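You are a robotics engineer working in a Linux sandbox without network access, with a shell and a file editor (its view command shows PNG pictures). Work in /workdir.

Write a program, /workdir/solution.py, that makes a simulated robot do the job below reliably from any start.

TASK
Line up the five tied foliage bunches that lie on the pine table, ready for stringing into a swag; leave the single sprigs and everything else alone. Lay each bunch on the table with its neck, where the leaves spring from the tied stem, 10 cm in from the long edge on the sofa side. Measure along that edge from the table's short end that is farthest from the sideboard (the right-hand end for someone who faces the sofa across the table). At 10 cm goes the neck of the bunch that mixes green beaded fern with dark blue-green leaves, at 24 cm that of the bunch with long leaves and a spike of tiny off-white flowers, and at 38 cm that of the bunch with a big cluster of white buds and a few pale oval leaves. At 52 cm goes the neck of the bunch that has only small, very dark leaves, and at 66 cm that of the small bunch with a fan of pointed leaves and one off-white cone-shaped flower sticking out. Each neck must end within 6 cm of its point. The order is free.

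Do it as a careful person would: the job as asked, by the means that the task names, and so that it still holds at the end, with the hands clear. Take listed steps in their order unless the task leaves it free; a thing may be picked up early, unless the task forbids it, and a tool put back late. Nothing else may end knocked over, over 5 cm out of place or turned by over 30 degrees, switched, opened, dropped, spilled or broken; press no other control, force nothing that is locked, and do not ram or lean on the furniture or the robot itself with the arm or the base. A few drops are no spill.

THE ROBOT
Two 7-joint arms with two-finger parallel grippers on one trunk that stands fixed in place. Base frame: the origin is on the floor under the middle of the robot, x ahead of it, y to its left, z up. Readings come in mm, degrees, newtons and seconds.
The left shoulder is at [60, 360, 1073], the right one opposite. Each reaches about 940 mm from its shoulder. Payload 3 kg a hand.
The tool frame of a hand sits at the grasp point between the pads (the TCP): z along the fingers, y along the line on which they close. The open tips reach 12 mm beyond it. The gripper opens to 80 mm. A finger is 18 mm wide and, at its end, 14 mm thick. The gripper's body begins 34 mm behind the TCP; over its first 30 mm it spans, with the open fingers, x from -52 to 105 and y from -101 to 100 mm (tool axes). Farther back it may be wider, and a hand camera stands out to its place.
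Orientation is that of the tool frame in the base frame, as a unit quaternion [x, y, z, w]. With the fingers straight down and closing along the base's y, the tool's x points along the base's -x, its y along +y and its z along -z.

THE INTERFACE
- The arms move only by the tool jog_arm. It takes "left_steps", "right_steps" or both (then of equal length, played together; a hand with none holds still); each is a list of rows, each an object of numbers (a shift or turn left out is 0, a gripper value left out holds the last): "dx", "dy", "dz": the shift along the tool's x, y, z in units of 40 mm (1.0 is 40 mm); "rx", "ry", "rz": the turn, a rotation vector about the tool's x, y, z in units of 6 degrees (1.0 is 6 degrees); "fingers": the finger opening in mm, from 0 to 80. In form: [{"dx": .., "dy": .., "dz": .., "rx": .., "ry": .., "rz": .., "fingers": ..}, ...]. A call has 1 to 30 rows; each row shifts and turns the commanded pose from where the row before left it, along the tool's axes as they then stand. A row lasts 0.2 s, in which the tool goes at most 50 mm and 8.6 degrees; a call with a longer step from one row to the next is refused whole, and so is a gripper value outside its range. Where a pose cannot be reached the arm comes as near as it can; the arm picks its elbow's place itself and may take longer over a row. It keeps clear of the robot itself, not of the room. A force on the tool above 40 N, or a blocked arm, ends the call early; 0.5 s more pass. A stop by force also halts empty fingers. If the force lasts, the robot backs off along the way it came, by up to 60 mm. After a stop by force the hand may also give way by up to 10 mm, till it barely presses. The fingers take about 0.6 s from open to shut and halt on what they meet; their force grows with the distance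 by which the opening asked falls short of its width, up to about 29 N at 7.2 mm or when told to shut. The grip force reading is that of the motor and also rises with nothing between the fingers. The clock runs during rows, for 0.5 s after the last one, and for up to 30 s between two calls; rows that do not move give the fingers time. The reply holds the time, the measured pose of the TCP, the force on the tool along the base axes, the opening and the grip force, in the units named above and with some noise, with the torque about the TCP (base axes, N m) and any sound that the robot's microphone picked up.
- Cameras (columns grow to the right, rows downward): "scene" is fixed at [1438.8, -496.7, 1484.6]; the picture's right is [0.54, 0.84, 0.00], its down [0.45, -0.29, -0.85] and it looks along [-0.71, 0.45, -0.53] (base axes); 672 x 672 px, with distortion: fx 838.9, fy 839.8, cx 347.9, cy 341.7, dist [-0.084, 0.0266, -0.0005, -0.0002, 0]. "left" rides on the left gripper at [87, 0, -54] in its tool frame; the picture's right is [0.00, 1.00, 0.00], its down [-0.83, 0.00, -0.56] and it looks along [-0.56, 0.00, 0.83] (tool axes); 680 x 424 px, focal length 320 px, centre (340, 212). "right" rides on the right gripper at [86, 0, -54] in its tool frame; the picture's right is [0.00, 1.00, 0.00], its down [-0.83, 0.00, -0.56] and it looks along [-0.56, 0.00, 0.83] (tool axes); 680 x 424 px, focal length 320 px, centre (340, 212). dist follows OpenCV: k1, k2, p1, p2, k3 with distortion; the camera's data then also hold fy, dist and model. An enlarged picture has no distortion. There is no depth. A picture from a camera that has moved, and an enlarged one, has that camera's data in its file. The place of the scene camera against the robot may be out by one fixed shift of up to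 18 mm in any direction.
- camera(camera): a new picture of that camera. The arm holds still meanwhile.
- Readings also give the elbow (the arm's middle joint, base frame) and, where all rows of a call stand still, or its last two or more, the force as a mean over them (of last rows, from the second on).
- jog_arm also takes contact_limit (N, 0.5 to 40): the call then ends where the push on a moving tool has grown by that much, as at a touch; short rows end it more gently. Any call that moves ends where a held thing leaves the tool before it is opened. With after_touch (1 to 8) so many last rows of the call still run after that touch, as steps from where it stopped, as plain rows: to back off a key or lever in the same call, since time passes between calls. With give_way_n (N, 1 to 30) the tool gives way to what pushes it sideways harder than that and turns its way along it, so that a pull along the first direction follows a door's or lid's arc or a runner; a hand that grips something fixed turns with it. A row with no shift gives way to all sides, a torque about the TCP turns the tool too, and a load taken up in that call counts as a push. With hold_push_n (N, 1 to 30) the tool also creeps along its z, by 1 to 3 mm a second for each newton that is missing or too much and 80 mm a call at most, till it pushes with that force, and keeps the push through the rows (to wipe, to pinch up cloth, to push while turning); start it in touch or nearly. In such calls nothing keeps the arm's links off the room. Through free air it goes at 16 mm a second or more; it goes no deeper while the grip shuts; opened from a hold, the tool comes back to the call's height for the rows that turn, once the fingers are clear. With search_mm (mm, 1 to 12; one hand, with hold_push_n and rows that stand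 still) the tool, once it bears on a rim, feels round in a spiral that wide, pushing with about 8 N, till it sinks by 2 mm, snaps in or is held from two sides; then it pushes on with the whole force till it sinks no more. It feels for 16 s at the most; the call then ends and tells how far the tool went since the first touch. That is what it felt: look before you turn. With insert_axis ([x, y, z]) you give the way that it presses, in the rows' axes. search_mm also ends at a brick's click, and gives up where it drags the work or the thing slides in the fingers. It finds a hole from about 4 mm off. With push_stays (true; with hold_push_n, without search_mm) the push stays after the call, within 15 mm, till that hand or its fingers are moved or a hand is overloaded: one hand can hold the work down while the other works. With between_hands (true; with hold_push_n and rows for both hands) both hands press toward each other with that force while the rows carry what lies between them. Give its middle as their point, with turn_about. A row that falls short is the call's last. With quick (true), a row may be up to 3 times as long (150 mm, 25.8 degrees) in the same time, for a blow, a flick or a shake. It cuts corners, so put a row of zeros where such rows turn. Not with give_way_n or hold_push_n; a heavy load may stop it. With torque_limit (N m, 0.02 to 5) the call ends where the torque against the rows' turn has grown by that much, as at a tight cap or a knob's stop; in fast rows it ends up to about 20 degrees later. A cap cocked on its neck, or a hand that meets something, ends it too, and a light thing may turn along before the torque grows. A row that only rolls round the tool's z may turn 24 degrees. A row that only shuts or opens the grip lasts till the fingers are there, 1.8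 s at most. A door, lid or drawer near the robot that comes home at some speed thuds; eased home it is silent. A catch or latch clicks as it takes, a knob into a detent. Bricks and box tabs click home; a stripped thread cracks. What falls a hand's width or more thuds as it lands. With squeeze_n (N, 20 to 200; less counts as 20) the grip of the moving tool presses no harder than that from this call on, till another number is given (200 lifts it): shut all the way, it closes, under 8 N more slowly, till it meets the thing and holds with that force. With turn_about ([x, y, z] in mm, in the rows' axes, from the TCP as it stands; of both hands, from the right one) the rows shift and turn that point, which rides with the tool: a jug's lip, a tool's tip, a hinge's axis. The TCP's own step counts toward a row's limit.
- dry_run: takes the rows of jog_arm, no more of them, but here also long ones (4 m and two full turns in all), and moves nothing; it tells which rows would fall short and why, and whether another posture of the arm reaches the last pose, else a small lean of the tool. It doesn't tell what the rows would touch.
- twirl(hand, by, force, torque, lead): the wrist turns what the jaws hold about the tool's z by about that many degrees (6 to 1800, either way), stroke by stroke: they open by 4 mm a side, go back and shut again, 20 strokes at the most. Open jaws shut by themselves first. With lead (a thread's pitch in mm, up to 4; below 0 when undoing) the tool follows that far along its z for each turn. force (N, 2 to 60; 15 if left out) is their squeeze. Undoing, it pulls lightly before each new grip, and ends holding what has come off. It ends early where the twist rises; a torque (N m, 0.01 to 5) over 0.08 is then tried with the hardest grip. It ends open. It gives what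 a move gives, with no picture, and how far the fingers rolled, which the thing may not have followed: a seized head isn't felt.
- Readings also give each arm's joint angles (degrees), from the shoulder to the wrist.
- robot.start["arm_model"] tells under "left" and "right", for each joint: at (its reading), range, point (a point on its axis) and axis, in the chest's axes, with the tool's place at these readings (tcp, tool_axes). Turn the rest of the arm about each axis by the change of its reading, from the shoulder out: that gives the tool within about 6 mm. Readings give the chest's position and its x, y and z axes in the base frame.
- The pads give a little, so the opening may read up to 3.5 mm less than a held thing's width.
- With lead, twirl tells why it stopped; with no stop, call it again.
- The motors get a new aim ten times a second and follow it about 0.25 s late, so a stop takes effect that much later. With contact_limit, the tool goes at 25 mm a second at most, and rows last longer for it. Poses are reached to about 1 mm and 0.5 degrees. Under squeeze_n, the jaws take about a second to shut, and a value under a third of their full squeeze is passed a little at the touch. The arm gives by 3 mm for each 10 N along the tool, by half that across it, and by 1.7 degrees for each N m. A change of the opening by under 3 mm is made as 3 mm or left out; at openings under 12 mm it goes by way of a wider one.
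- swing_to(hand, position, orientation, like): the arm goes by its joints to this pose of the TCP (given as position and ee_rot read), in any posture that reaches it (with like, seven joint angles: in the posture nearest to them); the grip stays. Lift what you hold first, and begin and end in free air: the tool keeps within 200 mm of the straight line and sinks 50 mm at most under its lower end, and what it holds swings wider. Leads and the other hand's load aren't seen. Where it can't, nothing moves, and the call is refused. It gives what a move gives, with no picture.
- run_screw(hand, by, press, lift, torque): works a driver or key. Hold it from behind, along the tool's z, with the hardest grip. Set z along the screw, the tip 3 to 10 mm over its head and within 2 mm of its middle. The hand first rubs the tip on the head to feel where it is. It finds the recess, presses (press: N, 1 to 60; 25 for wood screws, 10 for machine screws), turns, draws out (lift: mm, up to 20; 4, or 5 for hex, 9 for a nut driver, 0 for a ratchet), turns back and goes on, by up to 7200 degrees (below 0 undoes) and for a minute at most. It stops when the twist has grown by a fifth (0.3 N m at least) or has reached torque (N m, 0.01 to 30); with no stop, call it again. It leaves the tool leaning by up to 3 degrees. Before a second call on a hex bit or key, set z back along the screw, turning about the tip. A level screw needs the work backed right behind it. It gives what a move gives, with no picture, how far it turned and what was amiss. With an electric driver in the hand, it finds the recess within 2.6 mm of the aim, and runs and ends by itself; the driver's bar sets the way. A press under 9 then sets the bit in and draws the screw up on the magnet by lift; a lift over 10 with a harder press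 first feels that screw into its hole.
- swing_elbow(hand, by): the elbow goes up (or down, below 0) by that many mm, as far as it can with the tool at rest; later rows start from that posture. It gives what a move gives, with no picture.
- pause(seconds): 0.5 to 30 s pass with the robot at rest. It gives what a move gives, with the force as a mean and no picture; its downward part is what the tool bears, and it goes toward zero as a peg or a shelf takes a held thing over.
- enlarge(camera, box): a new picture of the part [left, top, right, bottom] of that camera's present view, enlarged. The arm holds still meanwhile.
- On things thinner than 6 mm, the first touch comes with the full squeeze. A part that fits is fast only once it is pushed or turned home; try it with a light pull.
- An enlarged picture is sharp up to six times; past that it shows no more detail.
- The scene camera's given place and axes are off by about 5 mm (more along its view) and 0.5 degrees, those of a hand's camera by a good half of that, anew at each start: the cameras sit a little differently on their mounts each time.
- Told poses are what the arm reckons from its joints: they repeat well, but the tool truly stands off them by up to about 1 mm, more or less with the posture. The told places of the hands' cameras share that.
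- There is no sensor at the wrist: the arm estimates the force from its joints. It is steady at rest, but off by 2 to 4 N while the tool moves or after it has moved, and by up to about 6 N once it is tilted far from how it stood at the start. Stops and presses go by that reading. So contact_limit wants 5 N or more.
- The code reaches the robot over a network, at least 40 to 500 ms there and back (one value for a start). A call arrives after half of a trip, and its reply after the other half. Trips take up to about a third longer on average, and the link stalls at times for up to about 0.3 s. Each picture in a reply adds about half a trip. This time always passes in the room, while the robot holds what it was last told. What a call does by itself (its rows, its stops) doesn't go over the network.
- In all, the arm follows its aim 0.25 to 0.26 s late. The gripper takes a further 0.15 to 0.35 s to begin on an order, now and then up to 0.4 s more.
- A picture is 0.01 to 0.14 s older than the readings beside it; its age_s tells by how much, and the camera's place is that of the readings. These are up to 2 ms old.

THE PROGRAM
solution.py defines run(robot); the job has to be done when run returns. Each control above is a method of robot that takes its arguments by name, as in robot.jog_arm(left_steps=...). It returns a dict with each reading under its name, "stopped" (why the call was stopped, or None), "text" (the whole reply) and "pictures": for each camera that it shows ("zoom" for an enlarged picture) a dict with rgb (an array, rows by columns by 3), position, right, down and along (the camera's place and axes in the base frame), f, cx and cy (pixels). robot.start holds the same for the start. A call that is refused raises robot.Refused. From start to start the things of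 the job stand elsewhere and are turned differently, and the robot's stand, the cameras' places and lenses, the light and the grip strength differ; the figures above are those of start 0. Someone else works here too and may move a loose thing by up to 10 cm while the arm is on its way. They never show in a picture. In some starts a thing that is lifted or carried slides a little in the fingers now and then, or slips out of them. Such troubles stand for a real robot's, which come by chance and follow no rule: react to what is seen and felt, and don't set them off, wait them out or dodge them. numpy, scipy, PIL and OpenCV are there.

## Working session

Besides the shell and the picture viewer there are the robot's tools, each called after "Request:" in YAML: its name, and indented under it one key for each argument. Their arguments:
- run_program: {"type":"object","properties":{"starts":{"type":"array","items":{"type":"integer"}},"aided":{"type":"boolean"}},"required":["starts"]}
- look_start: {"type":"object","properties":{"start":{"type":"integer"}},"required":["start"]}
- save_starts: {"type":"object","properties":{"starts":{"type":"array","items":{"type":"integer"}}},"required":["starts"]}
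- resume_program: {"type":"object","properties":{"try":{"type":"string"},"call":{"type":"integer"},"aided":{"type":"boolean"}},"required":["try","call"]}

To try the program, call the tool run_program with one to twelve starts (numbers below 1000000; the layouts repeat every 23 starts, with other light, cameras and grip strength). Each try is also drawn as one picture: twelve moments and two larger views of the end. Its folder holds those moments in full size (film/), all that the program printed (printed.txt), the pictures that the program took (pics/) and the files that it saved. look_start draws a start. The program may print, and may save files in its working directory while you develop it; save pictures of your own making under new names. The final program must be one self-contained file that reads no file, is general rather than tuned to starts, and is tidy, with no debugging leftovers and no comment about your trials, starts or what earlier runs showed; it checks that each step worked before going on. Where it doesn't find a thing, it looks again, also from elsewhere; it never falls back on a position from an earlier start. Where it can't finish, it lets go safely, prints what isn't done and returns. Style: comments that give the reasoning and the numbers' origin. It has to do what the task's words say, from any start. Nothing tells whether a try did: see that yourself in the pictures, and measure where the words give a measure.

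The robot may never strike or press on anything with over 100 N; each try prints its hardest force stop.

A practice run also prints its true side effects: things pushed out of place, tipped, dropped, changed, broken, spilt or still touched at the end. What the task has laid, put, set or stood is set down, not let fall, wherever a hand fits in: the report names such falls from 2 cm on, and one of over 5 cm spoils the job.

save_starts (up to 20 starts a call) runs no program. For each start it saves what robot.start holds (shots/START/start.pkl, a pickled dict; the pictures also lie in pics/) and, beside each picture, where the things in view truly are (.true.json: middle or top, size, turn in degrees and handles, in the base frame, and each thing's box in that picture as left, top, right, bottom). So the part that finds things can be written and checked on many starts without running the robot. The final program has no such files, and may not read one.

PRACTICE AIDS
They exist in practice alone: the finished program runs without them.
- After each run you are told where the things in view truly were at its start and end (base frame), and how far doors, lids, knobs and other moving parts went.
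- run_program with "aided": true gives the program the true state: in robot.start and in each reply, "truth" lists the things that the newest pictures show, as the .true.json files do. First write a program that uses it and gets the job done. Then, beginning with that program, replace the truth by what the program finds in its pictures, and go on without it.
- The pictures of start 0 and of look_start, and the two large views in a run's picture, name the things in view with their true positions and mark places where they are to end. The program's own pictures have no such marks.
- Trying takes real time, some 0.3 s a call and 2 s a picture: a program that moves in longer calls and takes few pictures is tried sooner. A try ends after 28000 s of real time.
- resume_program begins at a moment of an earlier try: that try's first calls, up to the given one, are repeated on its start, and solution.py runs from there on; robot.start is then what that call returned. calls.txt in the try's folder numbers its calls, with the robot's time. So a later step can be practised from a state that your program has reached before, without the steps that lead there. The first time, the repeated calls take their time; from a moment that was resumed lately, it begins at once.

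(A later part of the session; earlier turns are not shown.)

```bash
cd /workdir && sed -n 1,420p solution.py
```

```text
"""Line up five tied foliage bunches along the sofa edge of the pine table.

The program finds the table's corner with a hand camera and then repeats one cycle: survey
the table, recognise each bunch by its outline and colours, and make one move. A move carries
a bunch by its stem to its point, or prepares that: it clears leaves away from a stem, draws
a far bunch into reach, or sets a bunch down between the two arms. Since every cycle starts
from a new survey, a bunch that slipped or was shifted by someone is simply taken again, and
the last survey is the check of the whole job.

Lengths are in mm and angles in degrees. Table coordinates (u, v) start at the corner named in
the task: u runs along the sofa edge and v inward. In a bunch's own frame the neck is the
origin, x points into the leaves and y to their left.
"""
from collections import Counter, namedtuple
from contextlib import suppress
from functools import partial
from itertools import product

import cv2
import numpy as np
from scipy.spatial import cKDTree
from scipy.spatial.transform import Rotation

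# The task: necks 100 mm in from the edge, each within 60 mm of its point.
LINE_IN = 100
TOLERANCE = 60
SETTLED = 25        # A neck this near is left alone; that leaves over half for measuring error.
UPRIGHT = 90        # With the leaves pointing inward the five fit side by side, untouched.

# The gripper, from its description.
TIP_BEYOND = 12     # The fingertips reach this far past the TCP.
FINGER_WIDTH = 18
FINGER_THICKNESS = 14
FINGERTIP_EDGE = (7.5, 0, 10)   # Where the rounded tips end as the hand's camera sees them.
CAMERA_MOUNT = (87, 0, -54)
CAMERA_TILT = 34    # A tool pitched by this much looks straight down.
FINGER_ROW = 280    # Above this row of a hand's picture no finger shows.

OPENING = 24        # Twice the thickest tied stem, yet narrow enough for a crowded one.
SLIDE_IN = 4        # The fingers land this far behind the grip, so as to miss the wire loop.
CLOSE_UP = 42       # Fingertip height for the last look: just over the highest leaves (35).
CARRY = 47          # Clears the other bunches, and a bunch that slips falls under 50 mm.
HOVER = 120
TOUCH_FORCE = 7     # A little over the error of the force reading (5 N).
TOUCH_STEP = 1.2    # A row's way onto the table. A stop comes 0.25 s late: 1.5 mm too far.
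MAX_MOVES = 40      # Five carries and a few preparations are needed; the rest is for mishaps.

# Colours as (brightness, greenness, blueness) against the pine; see colour_code. They are the
# means measured on the foliage: dark, teal, fern green and white.
LEAF_COLOURS = {'d': (-0.95, 0.42, 0.28), 't': (-0.15, 0.58, 0.27),
                'f': (-0.20, 0.42, 0.08), 'w': (0.00, 0.28, 0.25)}
COLOUR_SPREAD = (0.30, 0.07, 0.08)
CELL = 5            # One letter of a bunch's drawing.
LEAF_HEIGHT = 13    # The level at which foliage is mapped: its mean height.


class Trouble(Exception):
    """A step did not work out. The next survey shows how things stand."""


# ---------------------------------------------------------------- geometry

def wrap(angle):
    return (angle + 180) % 360 - 180


def turn(angle):
    cos, sin = np.cos(np.radians(angle)), np.sin(np.radians(angle))
    return np.array([[cos, -sin], [sin, cos]])


def bearing(vector):
    return np.degrees(np.arctan2(vector[1], vector[0]))


def grid(low, high, step):
    """Points that fill a rectangle, as rows (y) by columns (x) by 2."""
    return np.dstack(np.meshgrid(*(np.arange(a, b + step / 2, step) for a, b in zip(low, high))))


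def patch(low, high, step=4):
    return grid(low, high, step).reshape(-1, 2)


class Crowd:
    """Points on the table that something else should keep away from."""

    def __init__(self, *groups):
        self.tree = cKDTree(np.vstack([[[1e5, 1e5]], *groups]))

    def gaps(self, points):
        return self.tree.query(points)[0]

    def hits(self, points, margin):
        return int(np.isfinite(self.tree.query(points, distance_upper_bound=margin)[0]).sum())


class Pose(namedtuple('Pose', 'neck heading side')):
    """How a bunch lies. Side is 1 as drawn below, and -1 when it has rolled over."""

    def place(self, points):
        """Table coordinates of points given in the bunch's own frame."""
        return self.neck + (np.asarray(points, float) * [1, self.side]) @ turn(self.heading).T


class Table:
    def __init__(self, corner, angle, top):
        self.corner, self.angle, self.top = corner, angle, top

    def point(self, uv, height=0.0):
        """Base coordinates of table points, at a height above the top."""
        xy = self.corner + np.asarray(uv, float) @ turn(self.angle).T
        return np.concatenate([xy, np.full(xy.shape[:-1] + (1,), self.top + height)], axis=-1)

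    def coordinates(self, position):
        return (position[:2] - self.corner) @ turn(self.angle)


# ---------------------------------------------------------------- the five bunches

# Points that are looked up in layers of evidence, and the weight of each.
Pattern = namedtuple('Pattern', 'points layers weights')
# A tied stem: its length behind the neck, its width at the neck, the height of its axis.
Stem = namedtuple('Stem', 'length width height')
# The wire loop on a stem: the place of its middle, and its radius along the stem.
Loop = namedtuple('Loop', 'x y height radius')


class Bunch:
    """What one bunch looks like, and how it is held.

    All is measured on pictures of the bunch from above. goal: u of its point. height: how high
    its leaves stand on average. grip: how far behind the neck the pads are just clear of the
    wire loop, which would spoil the hold. pinch: how thick the stem is there. drawing: the
    leaves, one letter of LEAF_COLOURS for each CELL, with '=' at the neck.
    """

    def __init__(self, name, goal, height, grip, pinch, stem, loop, drawing):
        self.name, self.goal, self.height = name, np.array([goal, LINE_IN], float), height
        self.grip, self.pinch, self.stem, self.loop = grip, pinch, stem, loop
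        self.foliage = self.read_drawing(drawing.split())
        self.leaves = self.foliage.points[self.foliage.layers < len(LEAF_COLOURS)]
        self.length = self.leaves[:, 0].max()
        self.body = np.vstack([self.leaves, patch((-stem.length, 0), (0, 0), CELL)])
        # What the two open fingers cover as they land and slide in.
        reach = np.array([FINGER_WIDTH / 2, OPENING / 2 + FINGER_THICKNESS])
        self.finger_room = patch(-reach - [grip + SLIDE_IN, 0], reach - [grip, 0])

    @staticmethod
    def read_drawing(lines):
        """The leaves, each on the layer of its colour, and a rim of bare table round them."""
        bare, pad = len(LEAF_COLOURS), 3
        kinds = np.full((len(lines) + 2 * pad, max(map(len, lines)) + 2 * pad), bare)
        for row, line in enumerate(lines):
            for col, letter in enumerate(line):
                if letter in LEAF_COLOURS:
                    kinds[row + pad, col + pad] = list(LEAF_COLOURS).index(letter)
        leafy = (kinds < bare).astype(np.uint8)
        rows, cols = np.nonzero(cv2.dilate(leafy, np.ones((5, 5))))
        neck_row = next(row for row, line in enumerate(lines) if line[0] == '=')
        points = np.column_stack([cols - pad, neck_row + pad - rows]) * float(CELL)
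        # The rim counts for little, since in a heap a neighbour lies there.
        weights = np.where(leafy[rows, cols], 1.0, 0.3) / leafy.sum()
        return Pattern(points, kinds[rows, cols], weights)

    def goal_pose(self, side=1):
        return Pose(self.goal, UPRIGHT, side)


BUNCHES = [
    Bunch('fern bunch', goal=100, height=10, grip=23, pinch=4.5,
          stem=Stem(37, 7, 3), loop=Loop(-7.5, 11, 3, 5), drawing="""
          ......d
          .....dddddd..........wtw
          ....ddddddd.......ddddtw.....dddd...ddd
          ...ddddddd...dddddddddddddddddddd..ddd.d
          ...ddddddddddddddddddddddddddddddddddddd
          ..dddddddddddddddddddddddddddddddddddd.d
          .ddddddddddddddddddddddddddddddddddddd
          .ddddddddddddddddddddddddddddddddddddd
          ..dddddddddddddddddddddd.ddddddddd..dd
          ...ddddddddddddddddddfffffffdddddd
          ....ddddddddddddddddfffffffffdddddd
          =dddddddddddddddddfffffffffffffddd
          .ddddddddddddddfffffffffffffffffff
          ....ffdddddfffffffffffffffffffffff
          ....fffdffffffffffffffffffffffffff
          ......wwffffttfffffff...ffffffffff
          .........wwtttfffffffff..ffffffffff
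          .................fffffff..fffffffff
          ...................fffff...ffffffff
          ....................fffff..ffffffff
          .....................fffff..fffffff
          ......................ffff..ffffff
          .......................fff...fffff
          ........................ff...fffff
          ..............................fff
          ...............................f
          """),
    Bunch('flower spike bunch', goal=240, height=9, grip=20, pinch=9,
          stem=Stem(28, 13, 5), loop=Loop(-4.5, 12.5, 4, 3.5), drawing="""
          ...................ttttttt
          .................tttttttttt
          ...............tttttttttt
          ........ftt.ttttttttt...t.ttt
          ...ttttttttttttttt..ttttttttttttt
          =f..ttttttttttttt...tttttttttttttttt
          .fffttttttttttttttt..ttttttttttttttt
          ...fttttttttt.tttttt.tttttttttttt
          ....ffffffttttttttttttttttt
          ....ffffffffttt..ttttttttttt
          ....tfffffffffttt.wttttwwtttttwww
          ....ttfffffffffftwwwwwwwtttttwwwww
          ....ttffttttt.ff.wwwwwwwfttttwwwww
          ....ttttttttt..fffffwwwwwwwwwwwwww
          .....ttttt..tt..fffffwwwwwwwwwww
          ......tttt......wwwfwwwfffwwwwww
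          .......ttt......wwwwwwwfffwwwwww
          ....................wwwwwwwwwwww
          .....................wwwwwwwwwww
          ..........................wwww
          """),
    Bunch('white bud bunch', goal=380, height=17, grip=22, pinch=4.5,
          stem=Stem(33.5, 10, 6), loop=Loop(-6, -12.5, 10, 4.5), drawing="""
          ..............w
          .............ww........w
          .............wwww.....ww
          ..........ww.w.ww......ww
          ........wwwwwwwwwwwwwwwwww
          .......wwwwwddwwwwwwwwwwww
          ......wwwwddddwww.wddwwwww
          ....d.wwwwwwwwwwwwwwwwwwww
          ..wwwwwwwwwwwwwwwwww.w..w........f
          =wwwt.ww..wwwwwwwwwwwww........ff
          .wddtttwwwwwwwwwwwwwwwffff..f.f
          ..ddttttddddwwwwwwwwfffffffff
          ...ftttttddddwwwwwwwffffffff
          .....tttttdddwwwwwwwf
          ......ttttt.fdttwwwwff
          .......ttttttttttwwfffffffffffffff
          .........ttttttttttffffffffffffffff.f
          ........ttttttttttttfffffffffffffffff
          ........ttttttttttttttffffff.ffffffff
          ........ttttttttt.ttttt
          ........tttttttttttttttt
          ........ttt.tttttt.ttttt
          .........t...ttttt..ttttt
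          ...............ttt...tttt
          .................t....ttt
          .......................tt
          ........................t
          """),
    Bunch('dark leaf bunch', goal=520, height=19, grip=27, pinch=6,
          stem=Stem(51.5, 10, 3), loop=Loop(-10, -11.5, 3, 4.5), drawing="""
          ............f
          ...........ff
          ...........f
          ..........dddd...dd
          .......ddddddddddddddd
          ..dddddddddddddddddddd.ddd
          .dddddddddddddddddddddddd
          .ddddddddddddddddddddddddd
          .ddddddddddddddddddddddd.d
          =fdddddddddddddddddddddddddd
          .fddddddddddddddddddddddddddd.d
          ..dddddddddddddddddddddddddddd
          ..ddddddddddddddddddddddddddddd
          ..dddddddddddddddddddddddddd
          ...ddddddddddddddddddddddd
          ......ddddddddddddddddd
          ...........d..dddd
          """),
    Bunch('cone flower bunch', goal=660, height=11, grip=26, pinch=4.5,
          stem=Stem(31.5, 10, 3), loop=Loop(-12, -11.5, 3, 4.5), drawing="""
          .....................wwwww
          ...................wwwwwww
          ..................fwwwwwww
          ............f.....ffwwwww
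          ...........f.....fffwwww
          ..........f.....ffffwww
          ........ff...ffff
          .......fff.ffff
          .....tttdddww
          ....ftttddddf
          ....ftttddddffff
          ..ffftttttttt
          =fffttttttttttttt
          ..fftttttttttttttt
          ...tttttttttttt
          ...tttttttttttt
          ..ttttttttttttttt
          ..tttttttttttttttt
          ..tttttttttttttt
          ..ttttttttttttttt
          ..tttttttttttttttt
          ..tttttttttttttttt
          ...ttttttttttttttt
          ...tttttttttttttttt
          ....ttttttttttt...t
          ......tt..tttttt
          .......t....ttt
          ..............tt
          """),
]


# ---------------------------------------------------------------- seeing

def colour_code(rgb):
    """Brightness, greenness and blueness of each pixel, as logarithms against the pine's.

    Taking the table in the same picture as the reference cancels exposure and colour cast, and
    the two colour ratios hardly change in a shadow or on the dark joints between planks.
    """
    red, green, blue = np.log(rgb.astype(np.float32) + 8).transpose(2, 0, 1)
    code = np.dstack([green, green - red, blue - green])
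    # Pine is warm (greenness about -0.25), the floor is redder and the rug is grey.
    pine = (code[..., 1] > -0.42) & (code[..., 1] < -0.08) & (code[..., 2] < -0.15)
    if pine.mean() < 0.02:
        raise Trouble('the table is not in the picture')
    return code - np.median(code[pine], axis=0)


def project(picture, points):
    """Column, row and depth of base-frame points in a picture."""
    rays = points - picture['position']
    depth = np.maximum(rays @ picture['along'], 1.0)
    return (picture['cx'] + picture['f'] * (rays @ picture['right']) / depth,
            picture['cy'] + picture['f'] * (rays @ picture['down']) / depth, depth)


def rectify(picture, points):
    """The colour code at a grid of base-frame points, and which of them the picture shows."""
    cols, rows, _ = project(picture, points)
    height, width = picture['rgb'].shape[:2]
    shown = (cols > 1) & (cols < width - 1) & (rows > 1) & (rows < height - 1)
    # OpenCV counts from the middle of the first pixel, the camera data from its corner.
    cols, rows = (np.clip(x - 0.5, -1, width).astype(np.float32) for x in (cols, rows))
    return cv2.remap(colour_code(picture['rgb']), cols, rows, cv2.INTER_LINEAR), shown


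def disc(diameter):
    return cv2.getStructuringElement(cv2.MORPH_ELLIPSE, (diameter, diameter))


def blur(image, sigma):
    return cv2.GaussianBlur(image.astype(np.float32), (0, 0), sigma)


def sight_corner(picture):
    """The ray to the table's corner and the direction of its sofa edge, or None.

    The robot stands at the corner that the task measures from. Going along the sofa edge from
    there the table lies on the left, which tells that edge from the short end.
    """
    code = cv2.blur(colour_code(picture['rgb'])[:FINGER_ROW], (3, 3))
    pine = (np.abs(code[..., 1]) < 0.11) & (np.abs(code[..., 2]) < 0.2) & (code[..., 0] > -0.8)
    pine = cv2.morphologyEx(pine.astype(np.uint8), cv2.MORPH_OPEN, disc(7))
    pine = cv2.morphologyEx(pine, cv2.MORPH_CLOSE, disc(5))
    contours = cv2.findContours(pine, cv2.RETR_EXTERNAL, cv2.CHAIN_APPROX_NONE)[0]
    if not contours:
        return None
    outline = max(contours, key=cv2.contourArea)[:, 0]
    outline = outline[((outline > 3) & (outline < np.array(pine.shape[::-1]) - 4)).all(axis=1)]
    if len(outline) < 200:
        return None
    # The outline on a level plane, f below the camera: one unit is about one pixel.
    rays = (np.outer(outline[:, 0] + 0.5 - picture['cx'], picture['right'])
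            + np.outer(outline[:, 1] + 0.5 - picture['cy'], picture['down'])
            + picture['f'] * picture['along'])
    flat = rays[:, :2] * (picture['f'] / -rays[:, 2:])

    def edges(angle):
        """How well two square edges at this angle fit the outline, and where they meet."""
        uv = flat @ turn(angle)
        on_edge = np.exp(-(uv - np.percentile(uv, 6, axis=0)) ** 2 / 4) + 1e-9
        return on_edge.sum(axis=0), np.average(uv, axis=0, weights=on_edge)

    angle = max(np.arange(-180, 180, 0.1), key=lambda a: edges(a)[0].prod())
    support, corner = edges(angle)
    if support.min() < 40:      # Each edge should show over a hand's width at least.
        return None
    return np.append(turn(angle) @ corner / picture['f'], -1), angle


def triangulate_table(sightings):
    """The table from two sightings of its corner, or None if they don't agree."""
    (eye_a, ray_a, angle_a), (eye_b, ray_b, angle_b) = sightings
    depths = np.linalg.lstsq(np.column_stack([ray_a, -ray_b]), eye_b - eye_a, rcond=None)[0]
    ends = np.array([eye_a + depths[0] * ray_a, eye_b + depths[1] * ray_b])
    if np.linalg.norm(ends[0] - ends[1]) > 8 or abs(wrap(angle_a - angle_b)) > 2:
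        return None
    corner = ends.mean(axis=0)
    return Table(corner[:2], angle_a + wrap(angle_b - angle_a) / 2, corner[2])


def fingertip_pixel(picture):
    """Where the middle between the two fingertips' front edges shows over bare pine."""
    left, top, right, bottom = 220, 265, 460, 350
    code = cv2.blur(colour_code(picture['rgb']), (3, 3))[top:bottom, left:right]
    grey = (code[..., 1] + code[..., 2] > 0.3).astype(np.uint8)     # Fingers have about 0.6.
    grey = cv2.morphologyEx(grey, cv2.MORPH_OPEN, np.ones((9, 9)))
    tips = []
    middle = grey.shape[1] // 2
    for start, half in ((0, grey[:, :middle]), (middle, grey[:, middle:])):
        edge = np.argmax(half.sum(axis=1) > 25)     # A fingertip is about 45 px wide.
        cols = np.nonzero(half[edge + 3:edge + 15])[1]
        if edge == 0 or not 30 < len(cols) / 12 < 65:
            return None
        tips.append((left + start + cols.mean() + 0.5, top + edge))
    return np.mean(tips, axis=0)


class Evidence:
    """Layers of scores on a grid over the table, against which patterns are fitted."""

    def __init__(self, layers, low, step):
        self.layers, self.low, self.step = np.array(layers, np.float32), np.array(low), step

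    def cells(self, points):
```

```bash
cd /workdir && sed -n 420,860p solution.py
```

```text
    def cells(self, points):
        cols, rows = np.moveaxis(np.rint((points - self.low) / self.step).astype(int), -1, 0)
        return rows.clip(0, self.layers.shape[1] - 1), cols.clip(0, self.layers.shape[2] - 1)

    def rate(self, pattern, necks, heading, side):
        """The pattern's score for each of the necks."""
        rows, cols = self.cells(necks[:, None] + Pose(0, heading, side).place(pattern.points))
        return self.layers[pattern.layers, rows, cols] @ pattern.weights

    def refine(self, pattern, pose, shift, turns, doubt=0.0):
        """The best score and pose within a shift of the given pose and with one of the turns.

        The square of the shift, times doubt, is taken off the score.
        """
        necks = pose.neck + patch((-shift, -shift), (shift, shift), self.step)
        scores = np.array([self.rate(pattern, necks, pose.heading + t, pose.side) for t in turns])
        scores = scores - doubt * ((necks - pose.neck) ** 2).sum(axis=1)
        t, n = np.unravel_index(scores.argmax(), scores.shape)
        return scores[t, n], Pose(necks[n], wrap(pose.heading + turns[t]), pose.side)


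class Survey:
    """The bunches (poses) and the other loose things (litter) that some pictures show."""

    LOW, HIGH = (-60, -60), (900, 660)      # All of the table that an arm can reach.
    FINE = 1.25                             # About one pixel; twine still shows at that.
    FRINGE = 14                             # Round a drawing: loops, bent leaves, parallax.
    FOUND = 0.22                            # Of 1: low, since others may cover half a bunch.

    def __init__(self, table, pictures, known_litter):
        """Where pictures overlap, the later one counts."""
        self.uv = grid(self.LOW, self.HIGH, self.FINE)
        self.code = np.zeros(self.uv.shape[:2] + (3,), np.float32)
        self.seen = np.zeros(self.uv.shape[:2], bool)
        for picture in pictures:
            code, shown = rectify(picture, table.point(self.uv, LEAF_HEIGHT))
            self.code[shown] = code[shown]
            self.seen |= shown
        # Beyond the edges the grey rug would pass for white flowers.
        self.seen &= (self.uv > 15).all(axis=-1)
        self.poses = self.find_bunches()
        self.litter = self.find_litter(known_litter)

    def leaf_evidence(self):
        """A layer for each leaf colour: 1 on that colour, -1 on pine; and one for pine."""
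        code = blur(self.code, 0.7)
        leafy = np.clip((code[..., 1] - 0.1) / 0.12, 0, 1)      # Pine stays under 0.1.
        misfit = np.array([(((code - colour) / COLOUR_SPREAD) ** 2).sum(axis=-1)
                           for colour in LEAF_COLOURS.values()])
        share = np.exp((misfit.min(axis=0) - misfit) / 4)
        layers = [*(leafy * share / share.sum(axis=0) - (1 - leafy)), 1 - 2 * leafy]
        return Evidence([blur(layer * self.seen, 1.5)[::2, ::2] for layer in layers],
                        self.LOW, 2 * self.FINE)

    def rough_poses(self, evidence, bunch):
        """The most promising poses from a search in steps of 10 mm and 10 degrees."""
        points, layers, weights = (part[::5] for part in bunch.foliage)
        middle = bunch.leaves.mean(axis=0)
        leafy = blur(evidence.layers[-1] < 0, 6)[::4, ::4] > 0.25
        spots = self.uv[::8, ::8][leafy]
        found = []
        for heading, side in product(range(-180, 180, 10), (1, -1)) if len(spots) else ():
            necks = spots - Pose(0, heading, side).place(middle)
            scores = evidence.rate(Pattern(points, layers, weights), necks, heading, side)
            found += [(scores[n], Pose(necks[n], heading, side)) for n in scores.argsort()[-2:]]
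        distinct = []
        for _, pose in sorted(found, key=lambda item: -item[0]):
            if not any(pose.side == other.side and abs(wrap(pose.heading - other.heading)) < 25
                       and np.linalg.norm(pose.neck - other.neck) < 40 for other in distinct):
                distinct.append(pose)
        return distinct[:8]

    def find_bunches(self):
        """Fit all five. Whichever explains the most foliage takes it away from the others."""
        evidence = self.leaf_evidence()
        options = []
        for bunch in BUNCHES:
            for pose in self.rough_poses(evidence, bunch):
                pose = evidence.refine(bunch.foliage, pose, 12.5, range(-9, 10, 3))[1]
                options.append((bunch, evidence.refine(bunch.foliage, pose, 5, range(-2, 3))[1]))
        poses = {}
        while options:
            scores = [evidence.rate(bunch.foliage, pose.neck[None], *pose[1:])[0]
                      for bunch, pose in options]
            # A bunch seldom rolls over, so that reading has to be clearly the better one.
            best = np.argmax([score * len(bunch.leaves) * (1 if pose.side > 0 else 0.9)
                              for score, (bunch, pose) in zip(scores, options)])
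            bunch, pose = options[best]
            options = [option for option in options if option[0] is not bunch]
            if scores[best] > self.FOUND:
                poses[bunch] = pose
                taken = np.zeros(evidence.layers.shape[1:], np.uint8)
                taken[evidence.cells(pose.place(bunch.leaves))] = 1
                evidence.layers[:, cv2.dilate(taken, disc(3)) > 0] = 0
        return poses

    def find_litter(self, known):
        """Points on whatever is neither pine nor a bunch: twine, sprigs, tools.

        Where a bunch has come to lie, the points that were known from before still count.
        """
        bright, green = blur(self.code[..., 0], 0.8), blur(self.code[..., 1], 0.8)
        # Twine is a thin line, less red than pine and, unlike a joint of the planks, no darker.
        twine = ((cv2.morphologyEx(green, cv2.MORPH_TOPHAT, disc(7)) > 0.045)
                 & (bright > blur(bright, 3) - 0.02))
        joint = cv2.dilate(cv2.morphologyEx(bright, cv2.MORPH_BLACKHAT, disc(7)), disc(3)) > 0.2
        marked = (twine | (np.abs(green) > 0.2)) & ~joint & self.seen & (self.uv > 30).all(axis=-1)
        bunches = Crowd(*(pose.place(bunch.body) for bunch, pose in self.poses.items()))
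        marked[marked] = bunches.gaps(self.uv[marked]) > self.FRINGE
        _, labels, stats, _ = cv2.connectedComponentsWithStats(marked.astype(np.uint8))
        long_enough = np.hypot(stats[:, 2], stats[:, 3]) * self.FINE > 12       # Not just grain.
        return np.vstack([self.uv[marked & long_enough[labels]][::3],
                          known[bunches.gaps(known) <= self.FRINGE]])


def stem_pattern(bunch):
    """Layer 0: the stem with nothing beside it or past its tip. Layer 1: the wire loop."""
    stem, loop = bunch.stem, bunch.loop
    along = np.arange(1 - stem.length, -3.0)
    flank = np.interp(along, (-stem.length, 0), (stem.width / 2, stem.width)) / 2 + 2
    tip = patch((0.5 - stem.length, -0.5), (3.5 - stem.length, 0.5), 1)
    angles = np.radians(np.arange(-120, 121, 10))       # The part that stands off the stem.
    ring = np.column_stack([loop.radius * np.sin(angles), np.copysign(6, loop.y) * np.cos(angles)])
    parts = [(np.column_stack([along, 0 * along]), 0, 0.4),
             (np.column_stack([along, flank]), 0, -0.2),
             (np.column_stack([along, -flank]), 0, -0.2),
             (tip, 0, 0.3), (tip - [4.5, 0], 0, -0.3),
             (loop[:2] + ring, 1, 0.4), (loop[:2] + 0.4 * ring, 1, -0.4)]
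    return Pattern(np.vstack([points for points, _, _ in parts]),
                   np.concatenate([[layer] * len(points) for points, layer, _ in parts]),
                   np.concatenate([[weight / len(points)] * len(points)
                                   for points, _, weight in parts]))


def fit_stem(table, picture, bunch, pose):
    """Score (about 1 at best) and pose of a bunch from its stem and loop in a close-up."""
    step, low = 0.5, pose.neck - 85
    uv = grid(low, pose.neck + 85, step)
    # Even the twine wrap is greener than pine, by about 0.12; a shadow is not.
    green = blur(rectify(picture, table.point(uv, bunch.stem.height))[0][..., 1], 1)
    stem = (cv2.morphologyEx(green, cv2.MORPH_TOPHAT, disc(51)) - 0.045) / 0.07
    bright = blur(rectify(picture, table.point(uv, bunch.loop.height))[0][..., 0], 0.8)
    wire = cv2.morphologyEx(bright, cv2.MORPH_BLACKHAT, disc(7)) / 0.25
    evidence = Evidence([blur(stem.clip(0, 1), 1.2), blur(wire.clip(0, 1), 1.5)], low, step)
    # The survey is good to about 10 mm and 5 degrees, but may mistake the side of a slim bunch.
    # To overrule it by those 10 mm, or on the side, a fit has to be better by this margin.
    margin = 0.05
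    fits = [evidence.refine(stem_pattern(bunch), pose._replace(side=side), 20, range(-9, 10, 3),
                            doubt=margin / 10 ** 2) for side in (1, -1)]
    return max(fits, key=lambda fit: fit[0] + margin * (fit[1].side == pose.side))


def sag_between(before, after, neck):
    """By how many degrees a held bunch has tipped between two pictures from the holding hand.

    Its neck, some 25 mm from the pinch and 100 mm from the camera, shifts by a pixel a degree.
    """
    col, row, _ = project(before, neck)
    col, row, most = int(col), int(min(row, len(before['rgb']) - 20)), 35
    first, second = (blur(colour_code(picture['rgb']) / COLOUR_SPREAD, 1.5)
                     for picture in (before, after))
    piece = first[row - 20:row + 20, col - 6:col + 6]       # As narrow as the fingers' gap.
    strip = second[row - 20 - most:row + 20 + most, col - 12:col + 12]
    return abs(cv2.minMaxLoc(cv2.matchTemplate(strip, piece, cv2.TM_CCOEFF_NORMED))[3][1] - most)


# ---------------------------------------------------------------- moving

def tool_rotation(yaw, pitch):
    """Fingers down, the camera looking toward yaw, and the hand leaning that way by pitch."""
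    return Rotation.from_euler('ZY', [yaw, 180 + pitch], degrees=True)


def tip_drop(pitch):
    """How far the lowest edge of a fingertip lies under the TCP."""
    return turn(abs(pitch))[:, 0] @ [TIP_BEYOND, FINGER_WIDTH / 2]


class Arm:
    # From the arm model: the wrist lies 207 mm behind the TCP and 88 mm off the tool's axis, and
    # a straight arm spans 718 mm to it. The last joint turns about 155 degrees either way from
    # its middle. Strain starts at the first figure of a pair and is 1 at the second.
    WRIST_BACK, WRIST_OFF = 207, 88
    STRETCH = (660, 705)
    TWIST = (100, 145)

    def __init__(self, robot, side):
        self.robot, self.side, self.sign = robot, side, 1 if side == 'left' else -1
        self.shoulder = np.array([60, 360 * self.sign, 1073])
        self.camera_shift = None        # Along the picture's right and down, once measured.
        self.yaw = 0.0                  # Counted on past 180, as the wrist winds up.
        self.tangled = False            # It has fallen short, so a joint may be at its end.
        self.rest = np.array([380, 560 * self.sign, 1050])      # High up at the robot's side.
        self.front = np.array([630, 250 * self.sign, 980])      # Upper arm 10 degrees forward.
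        self.note(robot.start)

    def note(self, reply):
        self.position = np.array(reply[self.side + '_position'], float)
        self.rotation = Rotation.from_quat(reply[self.side + '_ee_rot'])
        axes = self.rotation.as_matrix()
        self.yaw += wrap(bearing(axes[:2, 1]) - 90 - self.yaw)
        self.pitch = np.degrees(np.arctan2(axes[2, 0], -axes[2, 2]))
        self.opening = reply[self.side + '_grip_width']
        self.stopped = reply['stopped']

    def easy_yaw(self, position):
        """The yaw at which the last joint is in the middle of its range."""
        return bearing(position - self.shoulder) - 45 * self.sign

    def wound(self, position, yaw):
        """The turn of that yaw which lies within the last joint's range."""
        return self.easy_yaw(position) + wrap(yaw - self.easy_yaw(position))

    def most_lean(self, position):
        """Near the shoulder the forearm is steep, and a leaning hand would come into line with
        it, where the wrist flips over. This keeps 30 degrees between them at table height."""
        return max(0, (np.linalg.norm((position - self.shoulder)[:2]) - 500) / 9)

    def strain(self, position, yaw, pitch):
        """0 for an easy pose, 1 at the limit of what the arm surely reaches, more beyond."""
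        lean = turn(pitch)[:, 0]
        back = np.append(lean[1] * turn(yaw)[:, 0], lean[0])
        span = self.shoulder - position - self.WRIST_BACK * back
        along = span @ back
        stretch = np.hypot(np.linalg.norm(span - along * back) - self.WRIST_OFF, along)
        twist = abs(wrap(yaw - self.easy_yaw(position)))
        return max(0, *((value - easy) / (limit - easy) for value, (easy, limit)
                        in ((stretch, self.STRETCH), (twist, self.TWIST))))

    def glide(self, position, yaw, pitch, step, fingers=None, **options):
        """Go straight from the measured pose, by step mm and 7 degrees a row at most."""
        way = position - self.position
        skew = (tool_rotation(self.yaw, self.pitch).inv() * self.rotation).as_rotvec()
        angle = np.hypot(yaw - self.yaw, pitch - self.pitch) + np.degrees(np.linalg.norm(skew))
        count = int(np.ceil(max(1, np.linalg.norm(way) / step, angle / 7)))
        rows, before = [], self.rotation
        for *angles, rest in np.linspace((self.yaw, self.pitch, 1), (yaw, pitch, 0), count + 1)[1:]:
            after = tool_rotation(*angles) * Rotation.from_rotvec(rest * skew)
            values = [*before.inv().apply(way / count) / 40,
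                      *(before.inv() * after).as_rotvec(degrees=True) / 6]
            rows.append(dict(zip(('dx', 'dy', 'dz', 'rx', 'ry', 'rz'), map(float, values))))
            before = after
        if fingers is not None:
            rows[0]['fingers'] = fingers
        # 25 rows turn by less than 180 degrees, so the count of the yaw stays unambiguous.
        for first in range(0, count, 25):
            self.note(self.robot.jog_arm(**{self.side + '_steps': rows[first:first + 25]},
                                         **options))
            if self.stopped:
                break

    def move(self, position, yaw=None, pitch=None, fingers=None, step=45):
        """A move that is meant to meet nothing."""
        yaw, pitch = self.yaw if yaw is None else yaw, self.pitch if pitch is None else pitch
        for _ in range(2):      # The arm may lag at the end of a long, fast move.
            self.glide(position, yaw, pitch, step, fingers)
            if self.stopped:
                raise Trouble(self.stopped)
            if np.linalg.norm(position - self.position) < 3 and abs(yaw - self.yaw) < 3:
                return
        self.tangled = True
        raise Trouble(f'the {self.side} arm fell short of its aim')

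    def within_reach(self, position, yaw, pitch):
        """The place itself, or the next one toward the shoulder that the arm reaches with ease."""
        inward = np.append(turn(bearing(self.shoulder - position))[:, 0], 0)
        places = [position + back * inward for back in range(0, 300, 20)]
        return min(places, key=lambda place: max(0.8, self.strain(place, yaw, pitch)))

    def travel(self, position, yaw, pitch, fingers=None):
        """A long move high over the table.

        A leaning hand that swings round carries the wrist out of reach, so it turns upright.
        On the way in from the side, two shoulder joints come into line, and a hand that turned
        there would spin them to their ends. So it comes round to the front first.
        """
        if np.linalg.norm(self.rest - self.position) < 20:
            self.move(self.front, 0, 0)
        if abs(yaw - self.yaw) > 20:
            if abs(self.pitch) > 3:
                self.move(self.within_reach(self.position, self.yaw, 0), self.yaw, 0)
            if abs(pitch) > 3:
                self.move(self.within_reach(position, yaw, 0), yaw, 0, fingers)
        self.move(position, yaw, pitch, fingers)

    def feel(self, position, step, force=TOUCH_FORCE):
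        """A slow move that ends where it meets something. Tells whether it did."""
        self.glide(position, self.yaw, self.pitch, step, contact_limit=force)
        return bool(self.stopped)

    def set_fingers(self, opening):
        self.note(self.robot.jog_arm(**{self.side + '_steps': [{'fingers': float(opening)}]}))

    def look(self, box=None):
        """A picture, or an enlarged part of one, with the camera's place corrected."""
        if box is None:
            picture = dict(self.robot.camera(camera=self.side)['pictures'][self.side])
        else:
            picture = dict(self.robot.enlarge(camera=self.side, box=box)['pictures']['zoom'])
        if self.camera_shift is not None:
            axes = np.array([picture['right'], picture['down']])
            picture['position'] = picture['position'] + self.camera_shift @ axes
        return picture

    def aim_camera(self, position, yaw, pitch):
        """Bring the camera to a place, or as near to it as the arm reaches with ease."""
        position = position - tool_rotation(yaw, pitch).apply(CAMERA_MOUNT)
        position = self.within_reach(position, yaw, pitch)
        self.travel(position, self.wound(position, yaw), pitch, fingers=80)

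    def park(self):
        """Wait out of the other arm's way and view; a tangled arm regains its first posture."""
        if self.tangled:
            self.tangled = False
            self.note(self.robot.swing_to(
                hand=self.side, position=self.rest.tolist(),
                orientation=tool_rotation(0, 0).as_quat().tolist(),
                like=[float(angle) for angle in self.robot.start[self.side + '_joint angles']]))
            self.yaw = wrap(self.yaw)
        elif np.linalg.norm(self.rest - self.position) > 20:
            self.travel(self.rest, 0, 0)


# ---------------------------------------------------------------- choosing a move

class Hold(namedtuple('Hold', 'arm flip pitch')):
    """A way to hold a stem: the fingers close across it, with the camera behind the stem (flip 0)
    or over the leaves (flip 180). A lean gains up to 3 mm of reach a degree."""

    def firm(self, bunch):
        """Whether the bunch should hang level. Leaning well back from the leaves, only the pads'
        corners pinch the stem; and the fern, 195 mm long, has too much leverage for any hold."""
        return (self.pitch if self.flip else -self.pitch) <= 6 and bunch.length < 190


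# A lean lowers one side of the hand. These keep it above the bunch's own leaves and the table.
PITCHES = {0: range(-12, 13, 6), 180: range(0, 31, 6)}
# From the grip: where a hand that leans steeply comes lower than other bunches' leaves.
LOW_SIDE = patch((-110, -100), (-30, 100), 20)
RISKY = 1000        # The cost of a carry that may disturb litter; only a last resort.
# The three kinds of move. A target is a Pose; start and end are the fingertips' table points.
Carry = namedtuple('Carry', 'bunch hold target')
Sweep = namedtuple('Sweep', 'bunch hold start end')
Drag = namedtuple('Drag', 'bunch hold start end')


class Planner:
    """Chooses the next move from one survey. Costs are in rough, common units of nuisance."""

    def __init__(self, table, survey, arms, arm_in_use, history, fallen):
        self.table, self.poses, self.litter = table, survey.poses, Crowd(survey.litter)
        self.arms, self.arm_in_use, self.history, self.fallen = arms, arm_in_use, history, fallen
        self.tried = Counter((move.bunch, way) for move in history
                             for way in (type(move), move.hold))
        self.holds = [Hold(arm, flip, pitch) for arm in arms
                      for flip in PITCHES for pitch in PITCHES[flip]]
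        self.bodies = {bunch: pose.place(bunch.body) for bunch, pose in self.poses.items()}
        self.others = {bunch: Crowd(*(body for other, body in self.bodies.items()
                                      if other is not bunch)) for bunch in self.poses}
        self.waiting = [bunch for bunch in self.poses if not self.in_place(bunch)]

    def in_place(self, bunch):
        pose = self.poses[bunch]
        miss = np.linalg.norm(pose.neck - bunch.goal)
        if self.tried[bunch, Carry] >= 4:       # Stop fussing once it is safely within bounds.
            return miss < TOLERANCE - 20
        if bunch in self.fallen and self.ready(bunch):      # It is to be laid, not let fall.
            return False
        # A few millimetres are not worth the risk of picking up twine with the stem.
        near = TOLERANCE - 20 if self.littered(bunch, pose) else SETTLED
        return miss < near and abs(wrap(pose.heading - UPRIGHT)) < 40

    def finished(self):
        return len(self.poses) == len(BUNCHES) and not self.waiting

    def next_move(self):
        """The best move now, or None if nothing helps."""
        on_top = [bunch for bunch in self.waiting if not self.buried(bunch)]
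        ready = [bunch for bunch in self.waiting if self.ready(bunch)]
        top_ready = [bunch for bunch in on_top if bunch in ready]
        top_stuck = [bunch for bunch in on_top if bunch not in ready]
        # From the surest kind of move to the last resort.
        kinds = ((self.carries_home, top_ready), (self.sweeps, top_stuck),
                 (self.carries_home, ready), (self.carries_aside, top_ready),
                 (self.drags, top_stuck), (self.carries_aside, ready),
                 (partial(self.carries_home, overlap=np.inf), self.waiting))
        for limit, (moves, bunches) in product((RISKY, np.inf), kinds):
            options = [option for bunch in bunches for option in moves(bunch) if option[0] < limit]
            if options:
                return min(options, key=lambda option: option[0])[1]
        return None

    def buried(self, bunch):
        """Where two bunches overlap, the one with the higher leaves lies on top and goes first.

        If that one gets nowhere in several moves, the other has its turn.
        """
        def rank(one):
            return sum(self.tried[one, kind] for kind in (Carry, Sweep, Drag)) // 5, -one.height

        here = Crowd(self.bodies[bunch], self.poses[bunch].place(bunch.finger_room))
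        return any(rank(other) < rank(bunch) and here.hits(self.bodies[other], CELL) > 2
                   for other in self.waiting)

    def strain(self, bunch, hold, pose):
        position = self.table.point(pose.place([-bunch.grip, 0]), tip_drop(hold.pitch))
        if abs(hold.pitch) > hold.arm.most_lean(position):
            return np.inf
        return hold.arm.strain(position, self.table.angle + pose.heading + hold.flip, hold.pitch)

    def least_strain(self, bunch, pose):
        return min(self.strain(bunch, hold, pose) for hold in self.holds)

    def crowding(self, bunch, pose):
        """How many points of the fingers' room other bunches take up."""
        return self.others[bunch].hits(pose.place(bunch.finger_room), CELL)

    def littered(self, bunch, pose):
        """Twine within the fingers' room would be pinched with the stem and carried off."""
        return self.litter.hits(pose.place(bunch.finger_room), 3)

    def ready(self, bunch):
        """Whether the stem can be taken as it lies.

        The survey can't tell a leaf just inside the fingers' room from one just outside. So
        each clearing move earns the bunch a try, and the fingers' landing decides.
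        """
        pose = self.poses[bunch]
        cleared = self.tried[bunch, Sweep] + self.tried[bunch, Drag] > self.tried[bunch, Carry]
        return (self.least_strain(bunch, pose) <= 1 and not self.littered(bunch, pose)
                and self.crowding(bunch, pose) <= (30 if cleared else 3))

    def hold_cost(self, bunch, hold):
        """Rather stay with the same arm, upright, and vary what has been tried before."""
        return (3 * (hold.arm is not self.arm_in_use) + hold.flip / 180 + abs(hold.pitch) / 6
                + 2 * self.tried[bunch, hold])

    def carry_costs(self, bunch, start, target):
        """(cost, hold) for each hold that gets the bunch from one pose to the other."""
        grip, middle = np.array([-bunch.grip, 0]), bunch.leaves.mean(axis=0)
        for hold in self.holds:
```

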